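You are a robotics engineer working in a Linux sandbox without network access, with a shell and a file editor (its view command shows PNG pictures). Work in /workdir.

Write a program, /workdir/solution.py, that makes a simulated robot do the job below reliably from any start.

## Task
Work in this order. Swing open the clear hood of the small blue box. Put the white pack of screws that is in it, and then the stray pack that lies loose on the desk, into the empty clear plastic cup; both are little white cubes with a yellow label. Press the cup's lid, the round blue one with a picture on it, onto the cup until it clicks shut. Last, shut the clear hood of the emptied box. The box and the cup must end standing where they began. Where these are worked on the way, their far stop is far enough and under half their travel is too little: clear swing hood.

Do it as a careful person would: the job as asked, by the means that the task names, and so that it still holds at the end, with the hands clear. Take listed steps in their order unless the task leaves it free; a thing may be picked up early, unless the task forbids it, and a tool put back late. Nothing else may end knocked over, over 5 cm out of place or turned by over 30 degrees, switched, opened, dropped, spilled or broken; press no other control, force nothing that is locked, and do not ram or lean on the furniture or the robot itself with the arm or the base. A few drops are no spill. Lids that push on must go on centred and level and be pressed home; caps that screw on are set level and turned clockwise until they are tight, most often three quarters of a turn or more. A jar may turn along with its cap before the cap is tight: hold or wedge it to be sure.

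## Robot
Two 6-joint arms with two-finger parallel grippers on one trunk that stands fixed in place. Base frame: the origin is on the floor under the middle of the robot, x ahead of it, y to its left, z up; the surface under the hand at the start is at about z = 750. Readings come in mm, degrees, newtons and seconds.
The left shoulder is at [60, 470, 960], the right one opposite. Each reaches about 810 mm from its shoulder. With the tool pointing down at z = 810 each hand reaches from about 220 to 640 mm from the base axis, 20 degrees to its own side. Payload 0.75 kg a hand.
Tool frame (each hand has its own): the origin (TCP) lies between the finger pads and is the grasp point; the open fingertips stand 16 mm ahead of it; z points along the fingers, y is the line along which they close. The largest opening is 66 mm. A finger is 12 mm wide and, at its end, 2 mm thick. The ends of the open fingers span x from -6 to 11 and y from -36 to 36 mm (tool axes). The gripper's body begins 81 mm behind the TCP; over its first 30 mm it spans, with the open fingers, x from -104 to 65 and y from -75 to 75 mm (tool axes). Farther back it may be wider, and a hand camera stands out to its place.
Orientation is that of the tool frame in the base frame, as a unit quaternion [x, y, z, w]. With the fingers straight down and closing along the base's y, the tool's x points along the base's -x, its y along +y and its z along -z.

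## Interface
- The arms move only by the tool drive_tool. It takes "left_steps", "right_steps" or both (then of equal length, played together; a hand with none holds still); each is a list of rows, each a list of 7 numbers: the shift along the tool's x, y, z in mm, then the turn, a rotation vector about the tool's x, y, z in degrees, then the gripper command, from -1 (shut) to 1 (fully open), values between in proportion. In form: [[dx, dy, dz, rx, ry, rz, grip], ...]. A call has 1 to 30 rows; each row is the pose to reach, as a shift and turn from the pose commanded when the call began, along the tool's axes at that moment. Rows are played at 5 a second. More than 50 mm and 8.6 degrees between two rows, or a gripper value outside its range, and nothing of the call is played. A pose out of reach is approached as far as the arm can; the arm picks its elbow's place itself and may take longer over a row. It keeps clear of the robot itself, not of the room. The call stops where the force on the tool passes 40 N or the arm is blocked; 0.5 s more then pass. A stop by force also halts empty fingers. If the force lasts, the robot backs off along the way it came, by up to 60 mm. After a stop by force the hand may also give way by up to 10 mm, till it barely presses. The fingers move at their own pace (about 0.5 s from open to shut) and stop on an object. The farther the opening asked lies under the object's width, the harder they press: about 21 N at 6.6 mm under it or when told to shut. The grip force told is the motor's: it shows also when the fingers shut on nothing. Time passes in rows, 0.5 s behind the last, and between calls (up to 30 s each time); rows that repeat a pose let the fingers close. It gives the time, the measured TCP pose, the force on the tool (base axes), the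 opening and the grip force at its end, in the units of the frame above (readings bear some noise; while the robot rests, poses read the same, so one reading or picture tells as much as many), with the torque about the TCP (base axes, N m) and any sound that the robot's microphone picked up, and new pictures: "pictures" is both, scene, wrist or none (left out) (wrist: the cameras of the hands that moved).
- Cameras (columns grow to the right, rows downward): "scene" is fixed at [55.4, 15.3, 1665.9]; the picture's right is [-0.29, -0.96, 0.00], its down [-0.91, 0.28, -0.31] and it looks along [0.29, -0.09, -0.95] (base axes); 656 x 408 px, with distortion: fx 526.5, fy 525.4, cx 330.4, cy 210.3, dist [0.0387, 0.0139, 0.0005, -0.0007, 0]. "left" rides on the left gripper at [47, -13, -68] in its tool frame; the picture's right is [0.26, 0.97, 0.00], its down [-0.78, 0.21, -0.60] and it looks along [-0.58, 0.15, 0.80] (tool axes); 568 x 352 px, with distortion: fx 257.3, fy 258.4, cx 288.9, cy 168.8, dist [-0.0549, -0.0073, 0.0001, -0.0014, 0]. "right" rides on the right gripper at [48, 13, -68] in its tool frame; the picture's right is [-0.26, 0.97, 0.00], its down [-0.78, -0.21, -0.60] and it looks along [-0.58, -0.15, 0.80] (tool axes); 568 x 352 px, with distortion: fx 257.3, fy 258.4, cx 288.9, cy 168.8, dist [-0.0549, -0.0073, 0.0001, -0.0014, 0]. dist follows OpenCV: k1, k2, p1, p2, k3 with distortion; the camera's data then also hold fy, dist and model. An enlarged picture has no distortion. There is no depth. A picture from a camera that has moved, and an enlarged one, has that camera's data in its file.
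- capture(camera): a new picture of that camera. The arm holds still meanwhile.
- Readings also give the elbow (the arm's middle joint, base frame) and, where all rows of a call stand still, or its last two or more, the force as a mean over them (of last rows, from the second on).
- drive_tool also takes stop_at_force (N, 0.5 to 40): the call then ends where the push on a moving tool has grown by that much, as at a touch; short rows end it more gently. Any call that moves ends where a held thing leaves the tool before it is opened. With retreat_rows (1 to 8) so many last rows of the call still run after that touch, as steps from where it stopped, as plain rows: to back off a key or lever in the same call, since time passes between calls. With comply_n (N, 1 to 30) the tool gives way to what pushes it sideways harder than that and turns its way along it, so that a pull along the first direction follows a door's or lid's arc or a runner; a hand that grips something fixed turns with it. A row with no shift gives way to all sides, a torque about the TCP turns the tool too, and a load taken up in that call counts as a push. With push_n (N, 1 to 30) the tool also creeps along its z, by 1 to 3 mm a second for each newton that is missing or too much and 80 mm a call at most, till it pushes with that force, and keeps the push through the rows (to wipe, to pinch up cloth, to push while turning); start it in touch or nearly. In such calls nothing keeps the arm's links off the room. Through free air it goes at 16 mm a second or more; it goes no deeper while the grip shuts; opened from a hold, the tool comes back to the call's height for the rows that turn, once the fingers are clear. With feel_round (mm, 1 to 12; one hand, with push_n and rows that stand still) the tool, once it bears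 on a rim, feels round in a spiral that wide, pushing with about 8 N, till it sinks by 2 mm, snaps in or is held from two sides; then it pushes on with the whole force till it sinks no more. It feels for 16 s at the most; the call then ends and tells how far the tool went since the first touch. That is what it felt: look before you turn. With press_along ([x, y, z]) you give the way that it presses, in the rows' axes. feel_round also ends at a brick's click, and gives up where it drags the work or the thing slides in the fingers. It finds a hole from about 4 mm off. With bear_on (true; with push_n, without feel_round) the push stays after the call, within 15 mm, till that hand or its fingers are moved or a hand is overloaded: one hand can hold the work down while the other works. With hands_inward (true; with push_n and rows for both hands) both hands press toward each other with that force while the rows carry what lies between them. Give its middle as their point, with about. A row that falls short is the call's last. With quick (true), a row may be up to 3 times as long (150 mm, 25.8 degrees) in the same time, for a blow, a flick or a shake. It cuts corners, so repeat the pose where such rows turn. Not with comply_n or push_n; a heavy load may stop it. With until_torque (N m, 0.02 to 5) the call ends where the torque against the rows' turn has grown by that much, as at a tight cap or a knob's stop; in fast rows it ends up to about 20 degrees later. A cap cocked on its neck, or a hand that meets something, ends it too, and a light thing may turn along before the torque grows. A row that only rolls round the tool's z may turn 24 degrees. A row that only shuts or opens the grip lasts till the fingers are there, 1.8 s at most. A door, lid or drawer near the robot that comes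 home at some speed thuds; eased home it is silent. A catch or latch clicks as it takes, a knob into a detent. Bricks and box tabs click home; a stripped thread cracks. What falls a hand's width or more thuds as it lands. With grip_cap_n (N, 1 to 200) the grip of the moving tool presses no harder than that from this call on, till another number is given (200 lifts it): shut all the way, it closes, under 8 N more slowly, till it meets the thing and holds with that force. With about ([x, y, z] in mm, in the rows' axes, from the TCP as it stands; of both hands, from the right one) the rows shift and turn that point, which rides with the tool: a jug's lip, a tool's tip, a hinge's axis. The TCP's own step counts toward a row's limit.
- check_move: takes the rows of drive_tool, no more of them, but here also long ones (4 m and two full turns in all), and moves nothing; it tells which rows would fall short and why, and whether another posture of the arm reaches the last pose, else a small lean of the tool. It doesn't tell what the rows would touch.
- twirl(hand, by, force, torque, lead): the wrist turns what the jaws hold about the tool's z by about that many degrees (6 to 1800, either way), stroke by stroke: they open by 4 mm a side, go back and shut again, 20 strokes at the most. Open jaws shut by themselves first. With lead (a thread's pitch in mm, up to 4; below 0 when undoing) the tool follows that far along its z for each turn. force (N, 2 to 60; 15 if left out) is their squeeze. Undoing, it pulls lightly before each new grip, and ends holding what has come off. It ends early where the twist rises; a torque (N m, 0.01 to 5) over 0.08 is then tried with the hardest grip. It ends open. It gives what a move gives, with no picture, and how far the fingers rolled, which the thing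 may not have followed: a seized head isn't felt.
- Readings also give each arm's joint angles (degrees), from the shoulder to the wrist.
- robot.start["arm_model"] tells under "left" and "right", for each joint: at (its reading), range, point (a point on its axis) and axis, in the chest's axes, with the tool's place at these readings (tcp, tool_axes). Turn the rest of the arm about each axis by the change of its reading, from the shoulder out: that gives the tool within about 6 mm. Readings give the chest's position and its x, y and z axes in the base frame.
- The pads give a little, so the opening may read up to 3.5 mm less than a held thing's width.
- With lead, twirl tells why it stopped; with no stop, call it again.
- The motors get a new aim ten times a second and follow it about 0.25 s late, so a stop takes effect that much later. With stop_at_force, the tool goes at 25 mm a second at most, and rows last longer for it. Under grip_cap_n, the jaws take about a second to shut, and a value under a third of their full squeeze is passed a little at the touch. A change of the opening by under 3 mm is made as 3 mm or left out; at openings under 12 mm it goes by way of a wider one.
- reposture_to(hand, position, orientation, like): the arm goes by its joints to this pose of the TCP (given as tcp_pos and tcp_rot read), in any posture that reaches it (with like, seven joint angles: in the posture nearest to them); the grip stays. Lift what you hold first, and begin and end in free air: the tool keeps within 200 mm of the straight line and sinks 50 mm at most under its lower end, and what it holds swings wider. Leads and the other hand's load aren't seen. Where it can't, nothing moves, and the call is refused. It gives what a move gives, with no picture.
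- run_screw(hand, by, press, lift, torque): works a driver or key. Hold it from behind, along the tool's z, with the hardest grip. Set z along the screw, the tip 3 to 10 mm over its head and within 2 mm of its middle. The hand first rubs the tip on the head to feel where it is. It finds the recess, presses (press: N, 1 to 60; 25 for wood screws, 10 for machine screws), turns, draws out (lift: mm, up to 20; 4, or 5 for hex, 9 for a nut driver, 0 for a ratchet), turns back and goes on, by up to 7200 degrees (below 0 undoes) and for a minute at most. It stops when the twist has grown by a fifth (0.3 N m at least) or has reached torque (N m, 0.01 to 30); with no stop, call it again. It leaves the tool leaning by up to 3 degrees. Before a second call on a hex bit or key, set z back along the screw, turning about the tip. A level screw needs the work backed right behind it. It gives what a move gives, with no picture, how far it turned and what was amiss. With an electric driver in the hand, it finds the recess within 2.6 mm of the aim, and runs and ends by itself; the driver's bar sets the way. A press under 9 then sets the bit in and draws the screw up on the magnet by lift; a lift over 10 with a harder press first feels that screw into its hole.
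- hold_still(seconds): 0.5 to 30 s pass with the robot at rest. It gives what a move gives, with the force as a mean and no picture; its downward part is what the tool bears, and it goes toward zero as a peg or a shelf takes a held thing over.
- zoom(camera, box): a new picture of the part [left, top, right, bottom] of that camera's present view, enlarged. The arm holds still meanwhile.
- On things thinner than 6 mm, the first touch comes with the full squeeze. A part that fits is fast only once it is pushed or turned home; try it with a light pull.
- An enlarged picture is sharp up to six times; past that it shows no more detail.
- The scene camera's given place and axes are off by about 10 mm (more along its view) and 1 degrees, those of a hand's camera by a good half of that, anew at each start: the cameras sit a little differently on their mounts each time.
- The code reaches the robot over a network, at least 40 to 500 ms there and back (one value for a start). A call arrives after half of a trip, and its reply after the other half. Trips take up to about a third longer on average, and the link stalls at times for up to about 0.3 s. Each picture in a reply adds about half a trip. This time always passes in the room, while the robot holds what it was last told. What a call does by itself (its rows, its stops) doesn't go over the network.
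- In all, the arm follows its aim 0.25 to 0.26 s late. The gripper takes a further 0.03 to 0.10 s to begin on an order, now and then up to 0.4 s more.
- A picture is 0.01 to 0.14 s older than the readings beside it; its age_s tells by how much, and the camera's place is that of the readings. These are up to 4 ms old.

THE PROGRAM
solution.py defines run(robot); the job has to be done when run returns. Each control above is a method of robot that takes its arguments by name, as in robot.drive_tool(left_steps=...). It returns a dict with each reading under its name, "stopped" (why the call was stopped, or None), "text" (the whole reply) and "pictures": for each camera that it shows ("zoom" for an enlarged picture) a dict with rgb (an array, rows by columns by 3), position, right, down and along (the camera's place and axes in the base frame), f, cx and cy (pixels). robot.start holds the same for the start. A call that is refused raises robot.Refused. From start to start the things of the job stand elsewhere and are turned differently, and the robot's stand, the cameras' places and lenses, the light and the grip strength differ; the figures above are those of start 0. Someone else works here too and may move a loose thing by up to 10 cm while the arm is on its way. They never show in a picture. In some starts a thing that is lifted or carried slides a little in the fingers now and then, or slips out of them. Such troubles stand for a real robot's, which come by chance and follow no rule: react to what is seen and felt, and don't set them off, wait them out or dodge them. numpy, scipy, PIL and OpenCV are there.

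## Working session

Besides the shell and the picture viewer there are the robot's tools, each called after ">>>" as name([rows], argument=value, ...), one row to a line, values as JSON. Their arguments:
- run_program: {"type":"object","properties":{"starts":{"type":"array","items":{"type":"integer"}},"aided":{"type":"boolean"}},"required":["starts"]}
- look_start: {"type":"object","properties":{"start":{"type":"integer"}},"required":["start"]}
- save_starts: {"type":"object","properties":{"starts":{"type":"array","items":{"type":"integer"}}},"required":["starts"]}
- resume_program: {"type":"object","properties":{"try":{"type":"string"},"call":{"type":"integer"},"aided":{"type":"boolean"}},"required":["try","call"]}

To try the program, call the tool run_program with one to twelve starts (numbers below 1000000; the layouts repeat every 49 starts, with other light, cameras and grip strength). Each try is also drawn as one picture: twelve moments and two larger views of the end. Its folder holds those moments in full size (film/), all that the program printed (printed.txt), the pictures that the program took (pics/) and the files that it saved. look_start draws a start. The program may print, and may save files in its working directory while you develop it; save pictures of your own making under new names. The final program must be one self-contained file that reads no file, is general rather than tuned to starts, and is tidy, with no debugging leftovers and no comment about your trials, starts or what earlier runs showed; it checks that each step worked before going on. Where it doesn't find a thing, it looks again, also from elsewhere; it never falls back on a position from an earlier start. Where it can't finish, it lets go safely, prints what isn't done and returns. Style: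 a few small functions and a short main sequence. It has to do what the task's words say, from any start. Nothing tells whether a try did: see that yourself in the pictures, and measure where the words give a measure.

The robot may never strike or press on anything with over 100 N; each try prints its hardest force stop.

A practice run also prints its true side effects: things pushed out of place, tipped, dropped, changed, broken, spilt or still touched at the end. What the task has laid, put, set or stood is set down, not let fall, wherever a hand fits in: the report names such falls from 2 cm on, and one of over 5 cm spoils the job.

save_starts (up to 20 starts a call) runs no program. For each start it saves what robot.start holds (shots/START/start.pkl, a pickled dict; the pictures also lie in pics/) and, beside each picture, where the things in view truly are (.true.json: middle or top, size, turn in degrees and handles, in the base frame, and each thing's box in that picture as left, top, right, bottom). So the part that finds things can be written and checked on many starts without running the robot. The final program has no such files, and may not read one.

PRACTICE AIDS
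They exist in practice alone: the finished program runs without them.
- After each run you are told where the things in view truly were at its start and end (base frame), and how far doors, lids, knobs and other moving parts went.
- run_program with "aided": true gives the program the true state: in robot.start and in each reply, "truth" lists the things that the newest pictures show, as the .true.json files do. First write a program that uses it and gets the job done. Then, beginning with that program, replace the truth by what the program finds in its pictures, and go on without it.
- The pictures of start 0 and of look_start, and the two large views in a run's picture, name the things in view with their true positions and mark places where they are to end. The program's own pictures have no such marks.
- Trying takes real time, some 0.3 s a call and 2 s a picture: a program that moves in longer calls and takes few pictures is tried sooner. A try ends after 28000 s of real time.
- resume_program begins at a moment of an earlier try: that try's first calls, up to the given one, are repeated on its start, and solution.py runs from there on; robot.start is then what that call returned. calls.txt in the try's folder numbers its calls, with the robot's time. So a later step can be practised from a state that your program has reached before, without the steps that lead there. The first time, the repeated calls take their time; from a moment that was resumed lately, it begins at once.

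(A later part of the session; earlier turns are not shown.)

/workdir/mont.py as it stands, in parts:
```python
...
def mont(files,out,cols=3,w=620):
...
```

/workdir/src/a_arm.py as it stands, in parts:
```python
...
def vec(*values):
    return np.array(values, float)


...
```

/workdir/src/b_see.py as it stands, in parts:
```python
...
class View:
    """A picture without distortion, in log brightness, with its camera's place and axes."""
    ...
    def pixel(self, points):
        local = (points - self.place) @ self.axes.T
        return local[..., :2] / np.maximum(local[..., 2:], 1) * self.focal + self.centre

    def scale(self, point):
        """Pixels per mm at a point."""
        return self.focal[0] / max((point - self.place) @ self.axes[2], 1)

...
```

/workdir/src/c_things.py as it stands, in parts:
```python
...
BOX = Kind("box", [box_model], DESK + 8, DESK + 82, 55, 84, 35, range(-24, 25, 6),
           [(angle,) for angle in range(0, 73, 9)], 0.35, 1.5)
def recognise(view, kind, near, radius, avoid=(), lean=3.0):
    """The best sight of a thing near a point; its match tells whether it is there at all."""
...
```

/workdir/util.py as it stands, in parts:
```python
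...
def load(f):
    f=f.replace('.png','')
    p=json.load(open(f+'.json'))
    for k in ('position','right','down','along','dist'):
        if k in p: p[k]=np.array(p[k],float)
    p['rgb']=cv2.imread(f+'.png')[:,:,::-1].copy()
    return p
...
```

>>> run_program(starts=[1041,1054,1057,1063,1071,1072,1074,1076])

```text
start 1041: the program ran to its end; ended at 664 s after 312 calls; force stops 0; side effects: none; picture: runs/045_start1041/film.png
truly, at the start (base frame, mm): clear swing hood middle [468.0, 25.0, 803.0], turned to -0.0 degrees (shut 0.0, open 72.0); sealed pack of screws middle [467.0, 25.0, 765.0], turned -90.0 degrees; clear water cup middle [290.0, -185.0, 795.0], turned -46.0 degrees; sealed pack of screws middle [288.0, -375.0, 761.0], turned -125.0 degrees; blue cup lid middle [430.0, -300.0, 863.0], turned -90.0 degrees; blue bottle cap middle [538.0, 229.0, 1061.0], turned -50.0 degrees; blue swing-hood box middle [479.0, 25.0, 772.0], turned -90.0 degrees; white talc bottle middle [430.0, -300.0, 803.0], turned -90.0 degrees; large water bottle middle [538.0, 229.0, 907.0], turned -50.0 degrees; red precision screwdriver middle [609.0, -96.0, 754.0], turned -131.0 degrees
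truly, at the end (base frame, mm): clear swing hood middle [462.0, 21.0, 803.0], turned to -0.0 degrees (shut 0.0, open 72.0); clear water cup middle [291.0, -185.0, 795.0], turned -44.0 degrees; blue bottle cap middle [538.0, 229.0, 1061.0], turned -50.0 degrees; black head mount plate middle [524.0, -545.0, 758.0], turned -86.0 degrees; large water bottle middle [538.0, 229.0, 907.0], turned -50.0 degrees; short side strap middle [522.0, -509.0, 757.0]; white talc bottle cap middle [430.0, -300.0, 855.0], turned -90.0 degrees; black head strap middle [568.0, -547.0, 759.0]; white talc bottle middle [430.0, -300.0, 803.0], turned -90.0 degrees; warmer switch middle [487.0, 664.0, 783.0], slid to -0.0 (shut 0.0, open 16.0); light blue taped cable middle [536.0, -703.0, 713.0]
truly, parts that move: clear swing hood turns from 0 (shut) to 72 (open) degrees: -0 at the start, -0 to 72 on the way, -0 at the end; warmer switch slides from 0 (shut) to 16 (open) mm: -0 at the start, -0 to -0 on the way, -0 at the end; watch bracelet end turns from 0 (shut) to 100 (open) degrees: -0 at the start, -0 to -0 on the way, -0 at the end
Trouble: the box is not where it was
Trouble: the box is not where it was
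Trouble: the box is not where it was
Done.

start 1054: the program ran to its end; ended at 494 s after 241 calls; force stops 0; side effects: none; picture: runs/045_start1054/film.png
truly, at the start (base frame, mm): clear swing hood middle [468.0, 25.0, 803.0], turned to -0.0 degrees (shut 0.0, open 72.0); sealed pack of screws middle [467.0, 25.0, 765.0], turned -90.0 degrees; clear water cup middle [248.0, -156.0, 795.0], turned 7.0 degrees; sealed pack of screws middle [282.0, -344.0, 761.0], turned 160.0 degrees; blue cup lid middle [430.0, -300.0, 863.0], turned -90.0 degrees; blue bottle cap middle [538.0, 229.0, 1061.0], turned -50.0 degrees; large water bottle middle [538.0, 229.0, 907.0], turned -50.0 degrees; white talc bottle middle [430.0, -300.0, 803.0], turned -90.0 degrees; blue swing-hood box middle [479.0, 25.0, 772.0], turned -90.0 degrees
truly, at the end (base frame, mm): clear swing hood middle [471.0, 26.0, 803.0], turned to 0.0 degrees (shut 0.0, open 72.0); sealed pack of screws middle [250.0, -158.0, 781.0], turned 148.0 degrees; clear water cup middle [250.0, -157.0, 795.0], turned 6.0 degrees; black head mount plate middle [524.0, -544.0, 758.0], turned -86.0 degrees; white talc bottle cap middle [430.0, -300.0, 855.0], turned -90.0 degrees; short side strap middle [522.0, -509.0, 757.0]; large water bottle middle [538.0, 229.0, 907.0], turned -50.0 degrees; black head strap middle [568.0, -546.0, 759.0]; white talc bottle middle [430.0, -300.0, 803.0], turned -90.0 degrees; light blue taped cable middle [536.0, -703.0, 713.0]
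truly, parts that move: clear swing hood turns from 0 (shut) to 72 (open) degrees: -0 at the start, -0 to 72 on the way, 0 at the end; warmer switch slides from 0 (shut) to 16 (open) mm: -0 at the start, -0 to -0 on the way, -0 at the end; watch bracelet end turns from 0 (shut) to 100 (open) degrees: -0 at the start, -0 to -0 on the way, -0 at the end
Done.

start 1057: the program ran to its end; ended at 484 s after 247 calls; force stops 0; side effects: none; picture: runs/045_start1057/film.png
truly, at the start (base frame, mm): clear swing hood middle [468.0, 75.0, 803.0], turned to -0.0 degrees (shut 0.0, open 72.0); sealed pack of screws middle [467.0, 75.0, 765.0], turned -90.0 degrees; clear water cup middle [413.0, -73.0, 795.0], turned -78.0 degrees; sealed pack of screws middle [259.0, -77.0, 761.0], turned -66.0 degrees; blue cup lid middle [430.0, -250.0, 863.0], turned -90.0 degrees; large water bottle middle [538.0, 279.0, 907.0], turned -50.0 degrees; white talc bottle middle [430.0, -250.0, 803.0], turned -90.0 degrees; blue swing-hood box middle [479.0, 75.0, 772.0], turned -90.0 degrees; loudspeaker module middle [534.0, -168.0, 755.0], turned -87.0 degrees; white phone battery middle [583.0, -146.0, 755.0], turned -87.0 degrees; opened grey phone middle [597.0, -145.0, 753.0], turned -87.0 degrees; used tissue wad middle [596.0, -201.0, 753.0]; red precision screwdriver middle [609.0, -46.0, 754.0], turned -131.0 degrees; steel wristwatch middle [732.0, 63.0, 899.0], turned -62.0 degrees; black main board middle [647.0, -142.0, 755.0], turned -87.0 degrees; green main board middle [616.0, -300.0, 755.0], turned 112.0 degrees
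truly, at the end (base frame, mm): clear swing hood middle [469.0, 74.0, 803.0], turned to 0.0 degrees (shut 0.0, open 72.0); clear water cup middle [409.0, -76.0, 795.0], turned -73.0 degrees; blue bottle cap middle [538.0, 279.0, 1061.0], turned -50.0 degrees; large water bottle middle [538.0, 279.0, 907.0], turned -50.0 degrees; black head mount plate middle [524.0, -494.0, 758.0], turned -86.0 degrees; short side strap middle [522.0, -459.0, 757.0]; black head strap middle [568.0, -496.0, 759.0]; light blue taped cable middle [536.0, -653.0, 713.0]; white talc bottle cap middle [430.0, -250.0, 855.0], turned -90.0 degrees
truly, parts that move: clear swing hood turns from 0 (shut) to 72 (open) degrees: -0 at the start, -0 to 72 on the way, 0 at the end; watch bracelet end turns from 0 (shut) to 100 (open) degrees: -0 at the start, -0 to -0 on the way, -0 at the end
Done.

start 1063: the program ran to its end; ended at 525 s after 238 calls; force stops 0; side effects: none; picture: runs/045_start1063/film.png
truly, at the start (base frame, mm): clear swing hood middle [418.0, 125.0, 803.0], turned to -0.0 degrees (shut 0.0, open 72.0); sealed pack of screws middle [417.0, 125.0, 765.0], turned -90.0 degrees; clear water cup middle [377.0, -60.0, 795.0], turned 95.0 degrees; sealed pack of screws middle [241.0, -306.0, 761.0], turned 141.0 degrees; blue cup lid middle [380.0, -200.0, 863.0], turned -90.0 degrees; white talc bottle middle [380.0, -200.0, 803.0], turned -90.0 degrees; loudspeaker module middle [484.0, -118.0, 755.0], turned -87.0 degrees; used tissue wad middle [546.0, -151.0, 753.0]; white phone battery middle [533.0, -96.0, 755.0], turned -87.0 degrees; opened grey phone middle [547.0, -95.0, 753.0], turned -87.0 degrees; blue swing-hood box middle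 [429.0, 125.0, 772.0], turned -90.0 degrees; green main board middle [566.0, -250.0, 755.0], turned 112.0 degrees; large water bottle middle [488.0, 329.0, 907.0], turned -50.0 degrees; short side strap middle [472.0, -409.0, 757.0]; black main board middle [596.0, -92.0, 755.0], turned -87.0 degrees; opened black phone middle [609.0, -233.0, 753.0], turned 112.0 degrees
truly, at the end (base frame, mm): clear swing hood middle [418.0, 122.0, 803.0], turned to -0.0 degrees (shut 0.0, open 72.0); sealed pack of screws middle [376.0, -60.0, 780.0], turned 131.0 degrees; clear water cup middle [375.0, -61.0, 795.0], turned 93.0 degrees; blue bottle cap middle [488.0, 329.0, 1061.0], turned -50.0 degrees; large water bottle middle [488.0, 329.0, 907.0], turned -50.0 degrees; black head mount plate middle [474.0, -445.0, 758.0], turned -86.0 degrees; light blue taped cable middle [486.0, -603.0, 713.0]; short side strap middle [472.0, -409.0, 757.0]; black head strap middle [518.0, -447.0, 759.0]; warmer switch middle [437.0, 764.0, 783.0], slid to -0.0 (shut 0.0, open 16.0)
truly, parts that move: clear swing hood turns from 0 (shut) to 72 (open) degrees: -0 at the start, -0 to 72 on the way, -0 at the end; watch bracelet end turns from 0 (shut) to 100 (open) degrees: -0 at the start, -0 to -0 on the way, -0 at the end; warmer switch slides from 0 (shut) to 16 (open) mm: -0 at the start, -0 to -0 on the way, -0 at the end
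Done.

start 1071: the program ran to its end; ended at 527 s after 255 calls; force stops 0; side effects: none; picture: runs/045_start1071/film.png
truly, at the start (base frame, mm): clear swing hood middle [518.0, 75.0, 803.0], turned to -0.0 degrees (shut 0.0, open 72.0); sealed pack of screws middle [517.0, 75.0, 765.0], turned -90.0 degrees; clear water cup middle [259.0, -151.0, 795.0], turned 71.0 degrees; sealed pack of screws middle [352.0, -296.0, 761.0], turned 126.0 degrees; blue cup lid middle [480.0, -250.0, 863.0], turned -90.0 degrees; white talc bottle middle [480.0, -250.0, 803.0], turned -90.0 degrees; blue swing-hood box middle [529.0, 75.0, 772.0], turned -90.0 degrees; large water bottle middle [588.0, 279.0, 907.0], turned -50.0 degrees; red precision screwdriver middle [659.0, -46.0, 754.0], turned -131.0 degrees; loudspeaker module middle [584.0, -168.0, 755.0], turned -87.0 degrees; short side strap middle [572.0, -459.0, 757.0]; black head mount plate middle [574.0, -494.0, 758.0], turned -86.0 degrees; white phone battery middle [633.0, -146.0, 755.0], turned -87.0 degrees; used tissue wad middle [646.0, -201.0, 753.0]; green main board middle [666.0, -300.0, 755.0], turned 112.0 degrees; opened grey phone middle [647.0, -145.0, 753.0], turned -87.0 degrees
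truly, at the end (base frame, mm): clear swing hood middle [514.0, 79.0, 803.0], turned to -0.0 degrees (shut 0.0, open 72.0); clear water cup middle [255.0, -149.0, 795.0], turned 68.0 degrees; large water bottle middle [588.0, 279.0, 907.0], turned -50.0 degrees; black head mount plate middle [574.0, -494.0, 758.0], turned -86.0 degrees; short side strap middle [572.0, -459.0, 757.0]; white talc bottle cap middle [480.0, -250.0, 855.0], turned -90.0 degrees
truly, parts that move: clear swing hood turns from 0 (shut) to 72 (open) degrees: -0 at the start, -0 to 72 on the way, -0 at the end; watch bracelet end turns from 0 (shut) to 100 (open) degrees: -0 at the start, -0 to -0 on the way, -0 at the end
Done.

start 1072: the program ran to its end; ended at 495 s after 246 calls; force stops 0; side effects: none; picture: runs/045_start1072/film.png
truly, at the start (base frame, mm): clear swing hood middle [468.0, 75.0, 803.0], turned to -0.0 degrees (shut 0.0, open 72.0); sealed pack of screws middle [467.0, 75.0, 765.0], turned -90.0 degrees; clear water cup middle [368.0, -133.0, 795.0], turned 130.0 degrees; sealed pack of screws middle [379.0, -390.0, 761.0], turned -120.0 degrees; blue cup lid middle [430.0, -250.0, 863.0], turned -90.0 degrees; white talc bottle middle [430.0, -250.0, 803.0], turned -90.0 degrees; blue swing-hood box middle [479.0, 75.0, 772.0], turned -90.0 degrees; loudspeaker module middle [534.0, -168.0, 755.0], turned -87.0 degrees; large water bottle middle [538.0, 279.0, 907.0], turned -50.0 degrees; used tissue wad middle [596.0, -201.0, 753.0]; white phone battery middle [583.0, -146.0, 755.0], turned -87.0 degrees; opened grey phone middle [597.0, -145.0, 753.0], turned -87.0 degrees; green main board middle [616.0, -300.0, 755.0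], turned 112.0 degrees; red precision screwdriver middle [609.0, -46.0, 754.0], turned -131.0 degrees; short side strap middle [522.0, -459.0, 757.0]; black main board middle [647.0, -142.0, 755.0], turned -87.0 degrees
truly, at the end (base frame, mm): clear swing hood middle [470.0, 74.0, 803.0], turned to -0.0 degrees (shut 0.0, open 72.0); blue bottle cap middle [538.0, 279.0, 1061.0], turned -50.0 degrees; large water bottle middle [538.0, 279.0, 907.0], turned -50.0 degrees; black head mount plate middle [524.0, -494.0, 758.0], turned -86.0 degrees; short side strap middle [522.0, -459.0, 757.0]; black head strap middle [568.0, -496.0, 759.0]; light blue taped cable middle [536.0, -653.0, 713.0]; white talc bottle cap middle [430.0, -250.0, 855.0], turned -90.0 degrees
truly, parts that move: clear swing hood turns from 0 (shut) to 72 (open) degrees: -0 at the start, -0 to 72 on the way, -0 at the end; watch bracelet end turns from 0 (shut) to 100 (open) degrees: -0 at the start, -0 to -0 on the way, -0 at the end
Done.

start 1074: the program ran to its end; ended at 516 s after 241 calls; force stops 0; side effects: none; picture: runs/045_start1074/film.png
truly, at the start (base frame, mm): clear swing hood middle [418.0, 75.0, 803.0], turned to -0.0 degrees (shut 0.0, open 72.0); sealed pack of screws middle [417.0, 75.0, 765.0], turned -90.0 degrees; clear water cup middle [266.0, -64.0, 795.0], turned -105.0 degrees; sealed pack of screws middle [380.0, -111.0, 761.0], turned -118.0 degrees; blue cup lid middle [380.0, -250.0, 863.0], turned -90.0 degrees; blue bottle cap middle [488.0, 279.0, 1061.0], turned -50.0 degrees; white talc bottle middle [380.0, -250.0, 803.0], turned -90.0 degrees; large water bottle middle [488.0, 279.0, 907.0], turned -50.0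 degrees; blue swing-hood box middle [429.0, 75.0, 772.0], turned -90.0 degrees; loudspeaker module middle [484.0, -168.0, 755.0], turned -87.0 degrees; white phone battery middle [533.0, -146.0, 755.0], turned -87.0 degrees; used tissue wad middle [546.0, -201.0, 753.0]; opened grey phone middle [547.0, -145.0, 753.0], turned -87.0 degrees; green main board middle [566.0, -300.0, 755.0], turned 112.0 degrees; black main board middle [596.0, -142.0, 755.0], turned -87.0 degrees; red precision screwdriver middle [559.0, -46.0, 754.0], turned -131.0 degrees
truly, at the end (base frame, mm): clear swing hood middle [422.0, 68.0, 803.0], turned to 0.0 degrees (shut 0.0, open 72.0); sealed pack of screws middle [264.0, -66.0, 781.0], turned 154.0 degrees; clear water cup middle [264.0, -67.0, 795.0], turned -103.0 degrees; sealed pack of screws middle [265.0, -64.0, 803.0], turned -114.0 degrees; blue bottle cap middle [488.0, 279.0, 1061.0], turned -50.0 degrees; large water bottle middle [488.0, 279.0, 907.0], turned -50.0 degrees; black head mount plate middle [474.0, -495.0, 758.0], turned -86.0 degrees; short side strap middle [472.0, -459.0, 757.0]; black head strap middle [518.0, -497.0, 759.0]; light blue taped cable middle [486.0, -653.0, 713.0]; white talc bottle cap middle [380.0, -250.0, 855.0], turned -90.0 degrees; warmer switch middle [437.0, 714.0, 783.0], slid to -0.0 (shut 0.0, open 16.0); white talc bottle middle [380.0, -250.0, 803.0], turned -90.0 degrees
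truly, parts that move: clear swing hood turns from 0 (shut) to 72 (open) degrees: -0 at the start, -0 to 72 on the way, 0 at the end; watch bracelet end turns from 0 (shut) to 100 (open) degrees: -0 at the start, -0 to -0 on the way, -0 at the end; warmer switch slides from 0 (shut) to 16 (open) mm: -0 at the start, -0 to -0 on the way, -0 at the end
Done.

start 1076: the program ran to its end; ended at 661 s after 283 calls; force stops 0; side effects: none; picture: runs/045_start1076/film.png
truly, at the start (base frame, mm): clear swing hood middle [518.0, 125.0, 803.0], turned to -0.0 degrees (shut 0.0, open 72.0); sealed pack of screws middle [517.0, 125.0, 765.0], turned -90.0 degrees; clear water cup middle [338.0, -15.0, 795.0], turned -162.0 degrees; sealed pack of screws middle [254.0, -82.0, 761.0], turned -47.0 degrees; blue cup lid middle [480.0, -200.0, 863.0], turned -90.0 degrees; white talc bottle middle [480.0, -200.0, 803.0], turned -90.0 degrees; blue swing-hood box middle [529.0, 125.0, 772.0], turned -90.0 degrees; blue bottle cap middle [588.0, 329.0, 1061.0], turned -50.0 degrees; large water bottle middle [588.0, 329.0, 907.0], turned -50.0 degrees; loudspeaker module middle [584.0, -118.0, 755.0], turned -87.0 degrees; white phone battery middle [633.0, -96.0, 755.0], turned -87.0 degrees; used tissue wad middle [646.0, -151.0, 753.0]; opened grey phone middle [647.0, -95.0, 753.0], turned -87.0 degrees; red precision screwdriver middle [659.0, 4.0, 754.0], turned -131.0 degrees
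truly, at the end (base frame, mm): clear swing hood middle [517.0, 123.0, 803.0], turned to 0.0 degrees (shut 0.0, open 72.0); sealed pack of screws middle [330.0, -16.0, 780.0], turned -128.0 degrees; clear water cup middle [329.0, -17.0, 795.0], turned -167.0 degrees; blue bottle cap middle [588.0, 329.0, 1061.0], turned -50.0 degrees; large water bottle middle [588.0, 329.0, 907.0], turned -50.0 degrees; black head mount plate middle [574.0, -445.0, 758.0], turned -86.0 degrees; light blue taped cable middle [586.0, -603.0, 713.0]; short side strap middle [572.0, -409.0, 757.0]
truly, parts that move: clear swing hood turns from 0 (shut) to 72 (open) degrees: -0 at the start, -0 to 72 on the way, 0 at the end; watch bracelet end turns from 0 (shut) to 100 (open) degrees: -0 at the start, -0 to -0 on the way, -0 at the end
Trouble: the pack is not where it was
Done.
```

View /workdir/runs/045_start1041/film.png

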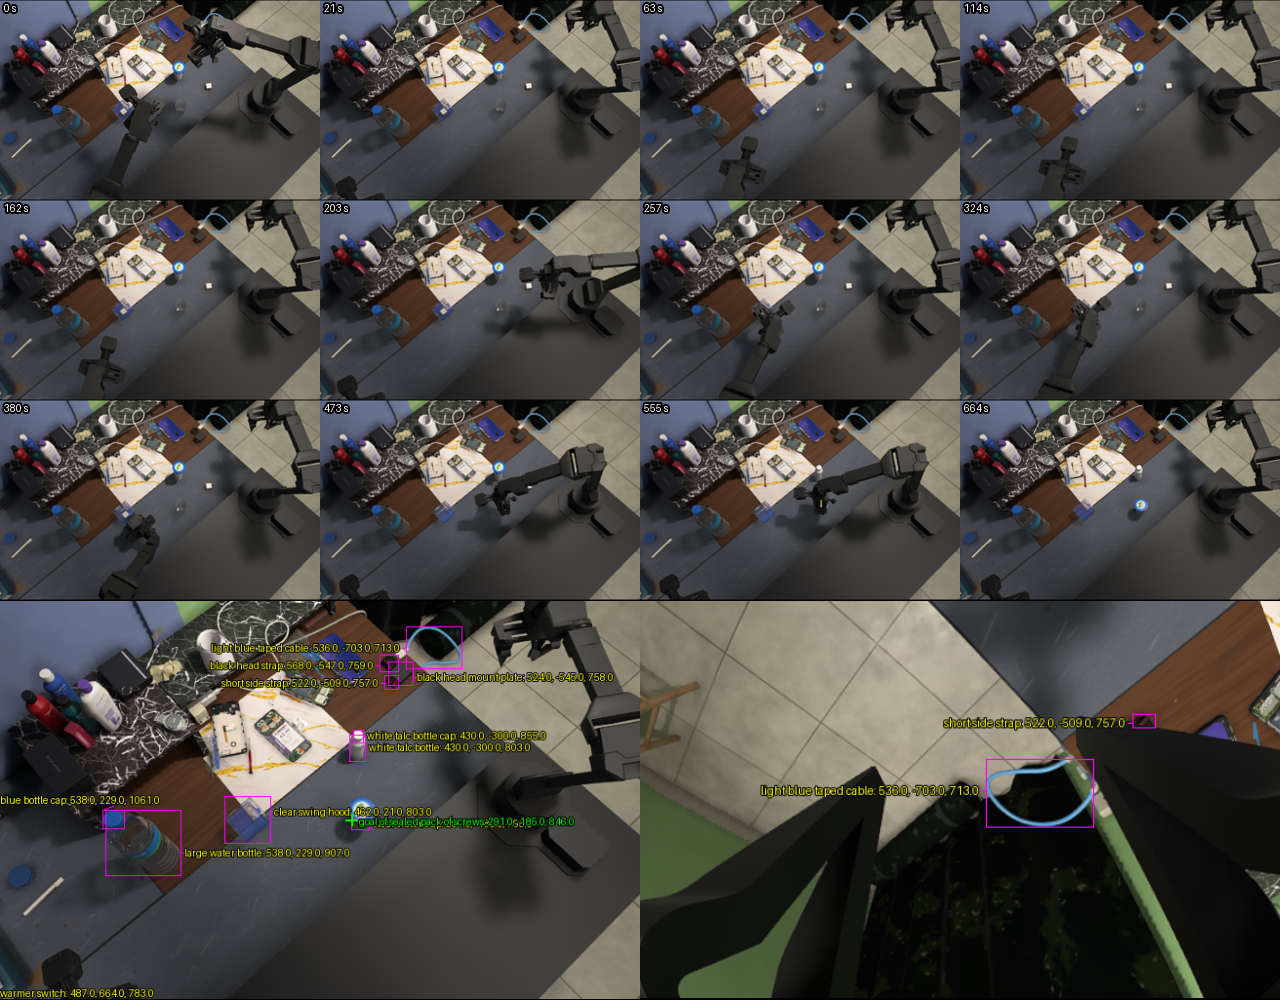

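```bash
cd /workdir; cp -r src bak/src_045; ls runs/045_start1041 runs/045_start1041/film; ls runs/045_start1041/pics | wc -l; head -70 runs/045_start1041/calls.txt | cut -c1-150
```

```text
runs/045_start1041:
calls.txt
film
film.png
pics
printed.txt
solution.py

runs/045_start1041/film:
00_0s.png
01_21s.png
02_63s.png
03_114s.png
04_162s.png
05_203s.png
06_257s.png
07_324s.png
08_380s.png
09_473s.png
10_555s.png
11_664s.png
184
1 6.3 s drive_tool
2 10.1 s drive_tool
3 11.3 s drive_tool
4 14.8 s drive_tool
5 19.4 s drive_tool
6 20.6 s drive_tool
7 20.8 s capture
8 21.1 s zoom
9 21.3 s zoom
10 21.6 s zoom
11 22.0 s zoom
12 22.2 s zoom
13 22.6 s zoom
14 22.9 s zoom
15 23.2 s zoom
16 50.6 s drive_tool
17 55.1 s drive_tool
18 56.2 s drive_tool
19 57.1 s zoom
20 63.0 s drive_tool
21 66.5 s drive_tool
22 67.7 s drive_tool
23 67.8 s capture
24 68.1 s zoom
25 68.4 s zoom
26 68.7 s zoom
27 69.0 s zoom
28 69.3 s zoom
29 69.6 s zoom
30 69.9 s zoom
31 70.2 s zoom
32 102.5 s drive_tool
33 106.8 s drive_tool
34 107.9 s drive_tool
35 108.7 s zoom
36 114.5 s drive_tool
37 117.8 s drive_tool
38 118.9 s drive_tool
39 119.1 s capture
40 119.4 s zoom
41 119.7 s zoom
42 120.1 s zoom
43 120.3 s zoom
44 120.6 s zoom
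45 120.9 s zoom
46 121.2 s zoom
47 121.5 s zoom
48 151.0 s drive_tool
49 155.3 s drive_tool
50 156.4 s drive_tool
51 156.6 s zoom
52 162.5 s drive_tool
53 165.8 s drive_tool
54 166.9 s drive_tool
55 170.2 s drive_tool
56 172.3 s drive_tool
57 173.4 s drive_tool
58 173.6 s zoom
59 176.0 s drive_tool
60 177.9 s drive_tool
61 179.0 s drive_tool
62 179.3 s zoom
63 182.0 s drive_tool
64 183.1 s drive_tool
65 183.3 s zoom
66 186.5 s drive_tool
67 187.6 s drive_tool
68 187.8 s zoom
69 192.0 s drive_tool
70 195.1 s drive_tool
```

```bash
cd /workdir && ls runs/045_start1041/pics | head -60 | tr '\n' ' '; cat runs/045_start1041/pics/$(ls runs/045_start1041/pics | grep json | sed -n 14p) | head -c 900; cat util.py mont.py; cat dv.py
```

```text
000_left.json 000_left.png 000_right.json 000_right.png 000_scene.json 000_scene.png 001_left.json 001_left.png 003_left.json 003_left.png 005_right.json 005_right.png 007_right.json 007_right.png 010_scene.json 010_scene.png 011_zoom.json 011_zoom.png 012_zoom.json 012_zoom.png 013_zoom.json 013_zoom.png 014_zoom.json 014_zoom.png 015_zoom.json 015_zoom.png 016_zoom.json 016_zoom.png 017_zoom.json 017_zoom.png 018_zoom.json 018_zoom.png 019_left.json 019_left.png 021_left.json 021_left.png 024_zoom.json 024_zoom.png 025_left.json 025_left.png 027_left.json 027_left.png 029_scene.json 029_scene.png 030_zoom.json 030_zoom.png 031_zoom.json 031_zoom.png 032_zoom.json 032_zoom.png 033_zoom.json 033_zoom.png 034_zoom.json 034_zoom.png 035_zoom.json 035_zoom.png 036_zoom.json 036_zoom.png 037_zoom.json 037_zoom.png {"position": [36.4, 132.9, 2016.6], "right": [-0.6691, -0.7432, 0.0], "down": [-0.6964, 0.627, -0.3492], "along": [0.2595, -0.2337, -0.937], "f": 1717.3, "cx": 401.5, "cy": 335.1, "age_s": 0.017}import json,cv2,numpy as np
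from scipy.spatial.transform import Rotation as Rot
def load(f):
    f=f.replace('.png','')
    p=json.load(open(f+'.json'))
    for k in ('position','right','down','along','dist'):
        if k in p: p[k]=np.array(p[k],float)
    p['rgb']=cv2.imread(f+'.png')[:,:,::-1].copy()
    return p
def moved(p,x):
    q=dict(p); R=Rot.from_rotvec(x[3:6],degrees=True).as_matrix()
    q['position']=p['position']+x[:3]
    for k in ('right','down','along'): q[k]=R@p[k]
    return q
import pickle,glob
def rec(run):
    d=sorted(glob.glob(f'/workdir/runs/{run}*'),key=len)[0]
    R=pickle.load(open(d+'/rec.pkl','rb'))
    last={}
    for n,k,r in R:
        for a in r:
            if a.startswith(('left_','right_')): last[a]=r[a]
        r.update(last)
        for p in r['pictures'].values(): p['rgb']=cv2.imdecode(p['rgb'],1)
    return R
def pose(r,s):
    return np.array(r[s+'_tcp_pos']),Rot.from_quat(r[s+'_tcp_rot']).as_matrix()
np.set_printoptions(precision=2,suppress=True,linewidth=200)
import sys,cv2,numpy as np,os
def mont(files,out,cols=3,w=620):
    ims=[]
    for f in files:
        im=cv2.imread(f) if isinstance(f,str) else f
        im=cv2.resize(im,(w,int(im.shape[0]*w/im.shape[1])),interpolation=cv2.INTER_AREA if w<im.shape[1] else cv2.INTER_CUBIC)
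        if isinstance(f,str): cv2.putText(im,os.path.basename(f),(4,14),0,0.5,(0,255,255),1)
        ims.append(im)
    h=max(i.shape[0] for i in ims)
    ims=[np.pad(i,((0,h-i.shape[0]),(0,0),(0,0))) for i in ims]
    while len(ims)%cols: ims.append(np.zeros_like(ims[0]))
    cv2.imwrite(out,np.vstack([np.hstack(ims[i:i+cols]) for i in range(0,len(ims),cols)]))
if __name__=='__main__':
    mont(sys.argv[4:],sys.argv[1],int(sys.argv[2]),int(sys.argv[3]))
import sys,os,copy,time
from util import *
from mont import mont
def log(*a): pass
for f in ('a_arm','b_see','c_things'):
    if os.path.exists(f'/workdir/src/{f}.py'): exec(open(f'/workdir/src/{f}.py').read())
def tr(r,name): return [t for t in r['truth'] if t['name']==name]
def draw(pic,v,feats,scale=1.5,gain=1.4):
    im=np.clip((np.exp(v.light[...,::-1])-12)*gain,0,255).astype(np.uint8)
    im=cv2.resize(im,None,fx=scale,fy=scale,interpolation=cv2.INTER_CUBIC)
    for f in feats:
        P=f[1] if isinstance(f,tuple) else f
        for p in v.pixel(P.reshape(-1,2,3)).mean(1):
            if np.isfinite(p).all() and abs(p).max()<5000: cv2.circle(im,(int(round((p[0]+.5)*scale-.5)),int(round((p[1]+.5)*scale-.5))),1,(0,0,255),-1)
    return im
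def show(v,model,s,scale=1.5,gain=1.2): 
    return draw(0,v,[e.pieces@s.rot.T+s.pos for e in model((v.place-s.pos)@s.rot,*s.extra)],scale,gain)
def toolview(r,c):
    v=View(r['pictures'][c]);t,R=pose(r,c); v.place=R.T@(v.place-t); v.axes=v.axes@R; return v
def calib(R,c):
    P=[r for n,k,r in R if c in r['pictures'] and r[c+'_width']>65]
    pic=dict(P[0]['pictures'][c]); pic['rgb']=np.mean([r['pictures'][c]['rgb'] for r in P],0).astype(np.float32)
    t,o=pose(P[0],c); v=View(pic).moved(-o.T@t,o.T)
    S=[snap(v,finger_model,vec(x,y,z),np.eye(3),[6,6,6,.4,.4,.4],12) for x in (-8,0,8) for y in (-8,0,8) for z in (-7,7)]
    return max(S,key=lambda s:s.match)
def cview(r,c,m,key='zoom'):
    t,o=pose(r,c)
    return View(r['pictures'][key]).moved(-o.T@t,o.T).moved(-m.rot.T@m.pos,m.rot.T).moved(t,o)
```

```bash
cd /workdir && P=runs/045_start1041/pics; ls $P | grep zoom.png | tr '\n' ' ' | cut -c1-900; python mont.py v/a.png 3 480 $P/024_zoom.png $P/021_left.png $P/043_zoom.png $P/062_zoom.png $P/011_zoom.png $P/014_zoom.png 2>&1 | tail -1
```

```text
011_zoom.png 012_zoom.png 013_zoom.png 014_zoom.png 015_zoom.png 016_zoom.png 017_zoom.png 018_zoom.png 024_zoom.png 030_zoom.png 031_zoom.png 032_zoom.png 033_zoom.png 034_zoom.png 035_zoom.png 036_zoom.png 037_zoom.png 043_zoom.png 049_zoom.png 050_zoom.png 051_zoom.png 052_zoom.png 053_zoom.png 054_zoom.png 055_zoom.png 056_zoom.png 061_zoom.png 070_zoom.png 074_zoom.png 078_zoom.png 081_zoom.png 090_zoom.png 094_zoom.png 099_zoom.png 102_zoom.png 110_zoom.png 113_zoom.png 122_zoom.png 130_zoom.png 133_zoom.png 152_zoom.png 162_zoom.png 172_zoom.png 176_zoom.png 178_zoom.png 179_zoom.png 183_zoom.png 207_zoom.png 209_zoom.png 211_zoom.png 221_zoom.png 223_zoom.png 232_zoom.png 233_zoom.png 238_zoom.png 240_zoom.png 242_zoom.png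 252_zoom.png 254_zoom.png 260_zoom.png 261_zoom.png 263_zoom.png 266_zoom.png 270_zoom.png 272_zoom.png 276_zoom.png 283_zoom.png 295_zoom.png 302_zoom.png 311
AttributeError: 'NoneType' object has no attribute 'shape'
```

View /workdir/v/a.png

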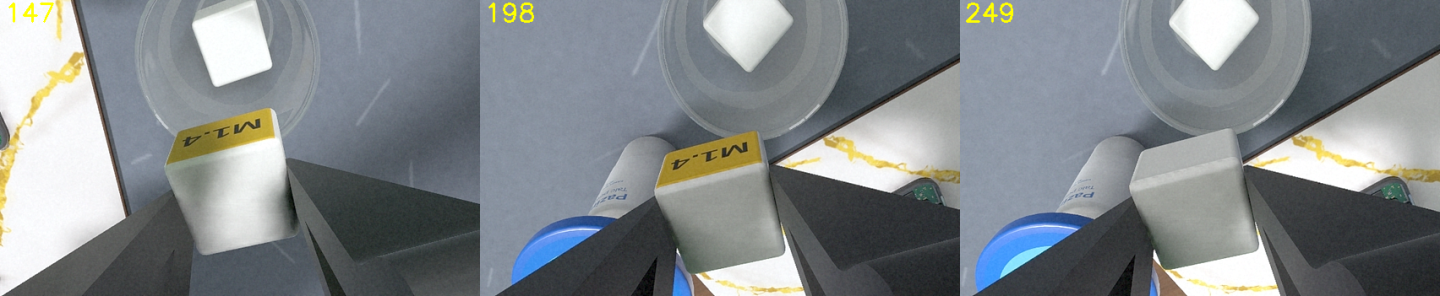

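```bash
cd /workdir && P=runs/045_start1041/pics; python mont.py v/a.png 3 480 $P/024_zoom.png $P/021_left.png $P/043_zoom.png $P/061_zoom.png $P/110_zoom.png $P/113_zoom.png 2>&1 | tail -1
```

```text
(no output)
```

View /workdir/v/a.png

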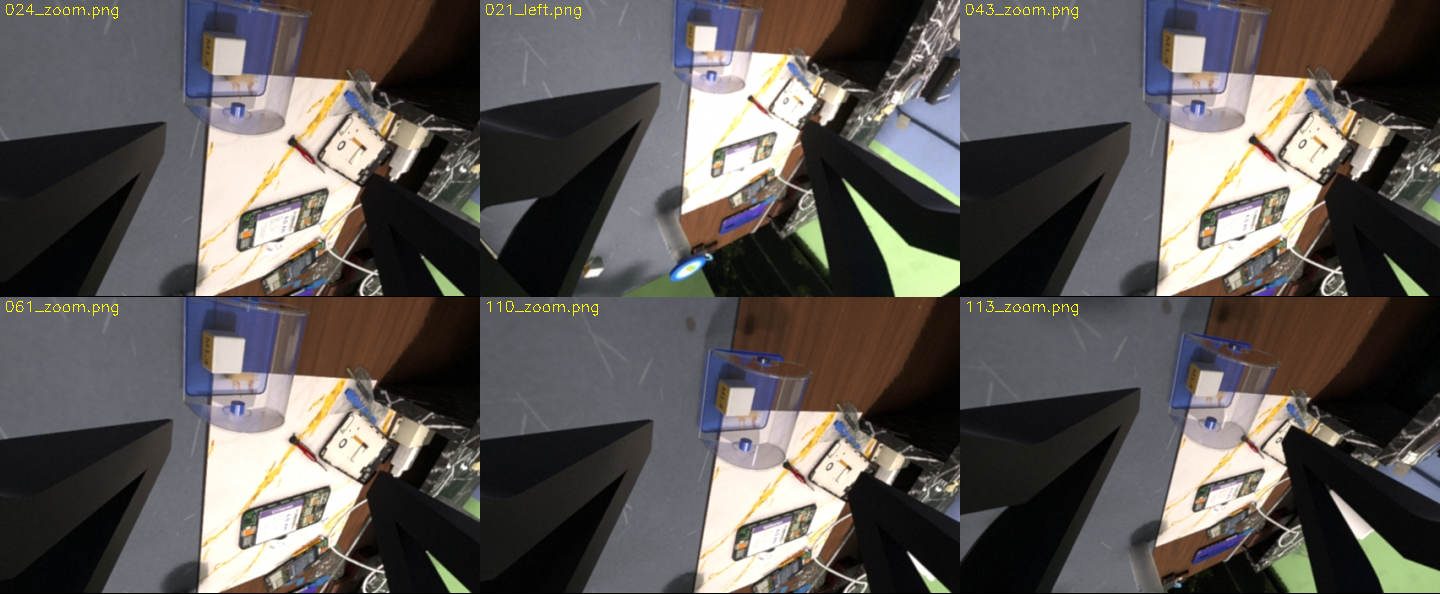

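```bash
cd /workdir && cat > t25.py <<'E'
from dv import *
P='runs/045_start1041/pics/'
true=vec(472,25,758)
for i in range(11,19):
    v=View(load(P+'%03d_zoom'%i)); c=[vec(x,y,800) for y in (200,0,-200,-400) for x in (290,490)][i-11]
    if abs(c[0]-490)<1 and abs(c[1])<201:
        s=recognise(v,BOX,c,145,(),0.7); print(i,s.pos,s.match)
for n in ('024','043','061','110','113'):
    v=View(load(P+n+'_zoom')); s=recognise(v,BOX,true+[0,0,0],75); print(n,'cam',v.place,v.axes[2],v.size,'px of truth',v.pixel(true),'fit',s.pos,s.match,v.pixel(s.pos),v.scale(true))
E
python t25.py
```

```text
12 [538.73 192.4  758.33] 0.2939953291422408
14 [476.4  -13.22 758.42] 0.5625223211412322
16 [ 578.6  -236.44  757.78] 0.2673188843729697
024 cam [357.2  93.9 990.4] [ 0.47 -0.58 -0.66] [568. 351.] px of truth [285.64  98.53] fit [455.53  47.69 755.5 ] 0.3271677935766536 [269.27  58.44] 1.429355522966912
043 cam [359.4  93.5 992.1] [ 0.48 -0.58 -0.66] [568. 351.] px of truth [286.19  95.18] fit [454.4   46.74 754.55] 0.3717922728806897 [267.11  55.6 ] 1.4308721981612644
061 cam [360.4  94.5 992.8] [ 0.48 -0.58 -0.66] [568. 351.] px of truth [285.62  98.77] fit [455.55  46.8  756.  ] 0.3182741371545838 [268.75  60.53] 1.4239690719060587
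110 cam [322.2 129.2 992.8] [ 0.5  -0.56 -0.66] [568. 351.] px of truth [313.12 154.56] fit [451.54  53.02 757.28] 0.4625579380293177 [300.05 116.95] 1.2336080601828765
113 cam [356.8 114.4 940. ] [ 0.51 -0.55 -0.66] [568. 351.] px of truth [289.93 125.01] fit [466.31  50.88 755.61] 0.44667067546358225 [294.05  95.28] 1.1276007757052233
```

```bash
cd /workdir && cat > ev.py <<'E'
"""evidence sheet for unaided runs: python ev.py RUN [out]: per start: look into cup 1, 2, shut cup, shut box"""
import sys,glob,json,os,cv2,numpy as np
from mont import mont
ims=[]
for d in sorted(glob.glob('/workdir/runs/%s*'%sys.argv[1])):
    Z=sorted(glob.glob(d+'/pics/*_zoom.json')); N=[int(os.path.basename(z)[:-10]) for z in Z]; o=np.argsort(N); Z=[Z[i] for i in o]; N=sorted(N)
    Jn=[json.load(open(z)) for z in Z]; hand=[i for i,j in enumerate(Jn) if j['position'][2]<1300]
    pairs=[i for i in hand if i-1 in hand and N[i]==N[i-1]+1 and Jn[i]['position']==Jn[i-1]['position']][-2:]
    def blue(i):
        im=cv2.imread(Z[i][:-4]+'png').astype(float); return ((im[...,0]>150)&(im[...,0]>1.8*im[...,2])).mean()
    lid=[i for i in hand if i>pairs[-1] and blue(i)>.04 and Jn[i]['position'][2]>940][-1:] if pairs else []
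    box=[i for i in hand if abs(Jn[i]['along'][1]+.55)<.15 and abs(Jn[i]['along'][0]-.48)<.15 and abs(Jn[i]['along'][2]+.66)<.1][-1:]
    row=pairs+lid+box
    for k in range(4):
        im=cv2.resize(cv2.imread(Z[row[k]][:-4]+'png'),(200,150),interpolation=cv2.INTER_AREA) if k<len(row) else np.zeros((150,200,3),np.uint8)
        cv2.putText(im,(d.split('start')[1]+' ' if k==0 else '')+(str(N[row[k]]) if k<len(row) else ''),(3,13),0,.45,(0,255,255),1); ims.append(im)
mont(ims,sys.argv[2] if len(sys.argv)>2 else '/workdir/v/a.png',8,200)
E
python ev.py 045
```

```text
(no output)
```

View /workdir/v/a.png

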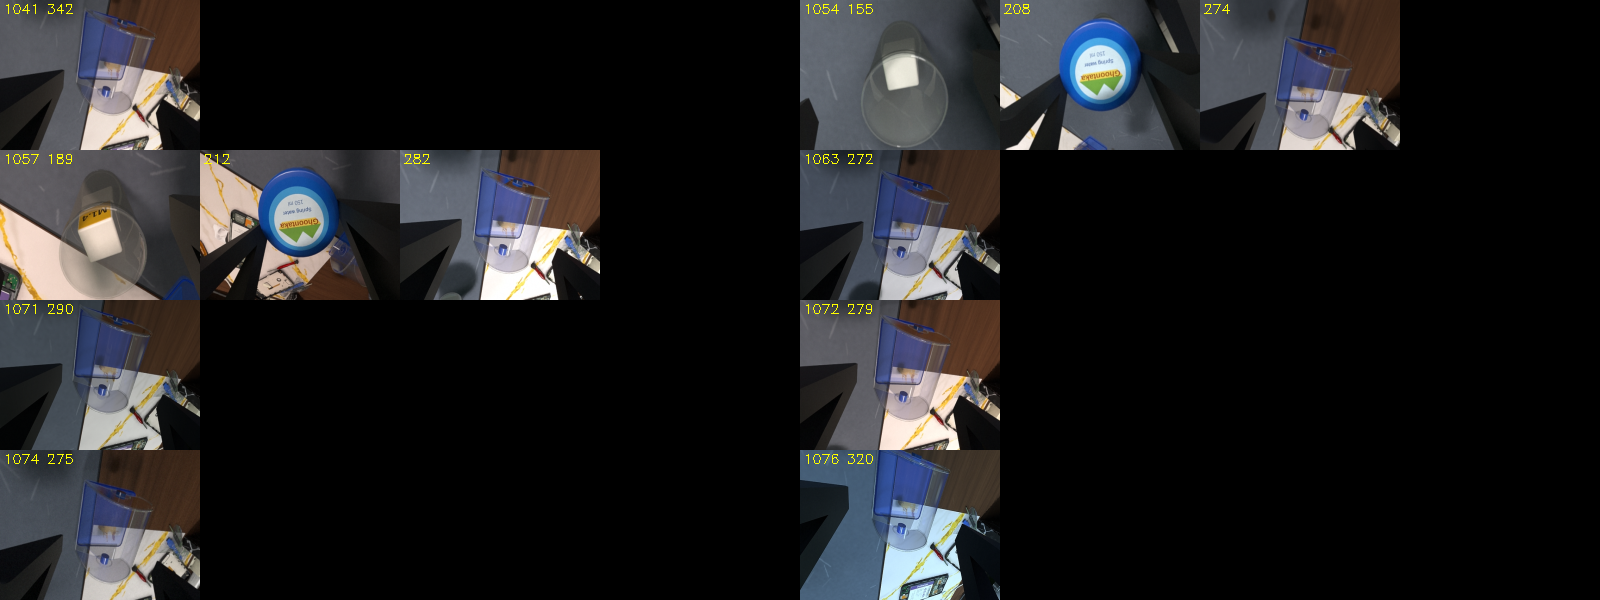

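```bash
cd /workdir && sed -i "s/Jn\[i\]\['position'\]==Jn\[i-1\]\['position'\]/np.allclose(Jn[i]['position'],Jn[i-1]['position'],atol=1) and Jn[i]['position'][2]>940 and Jn[i]['along'][2]<-.7/" ev.py && python ev.py 045
```

```text
(no output)
```

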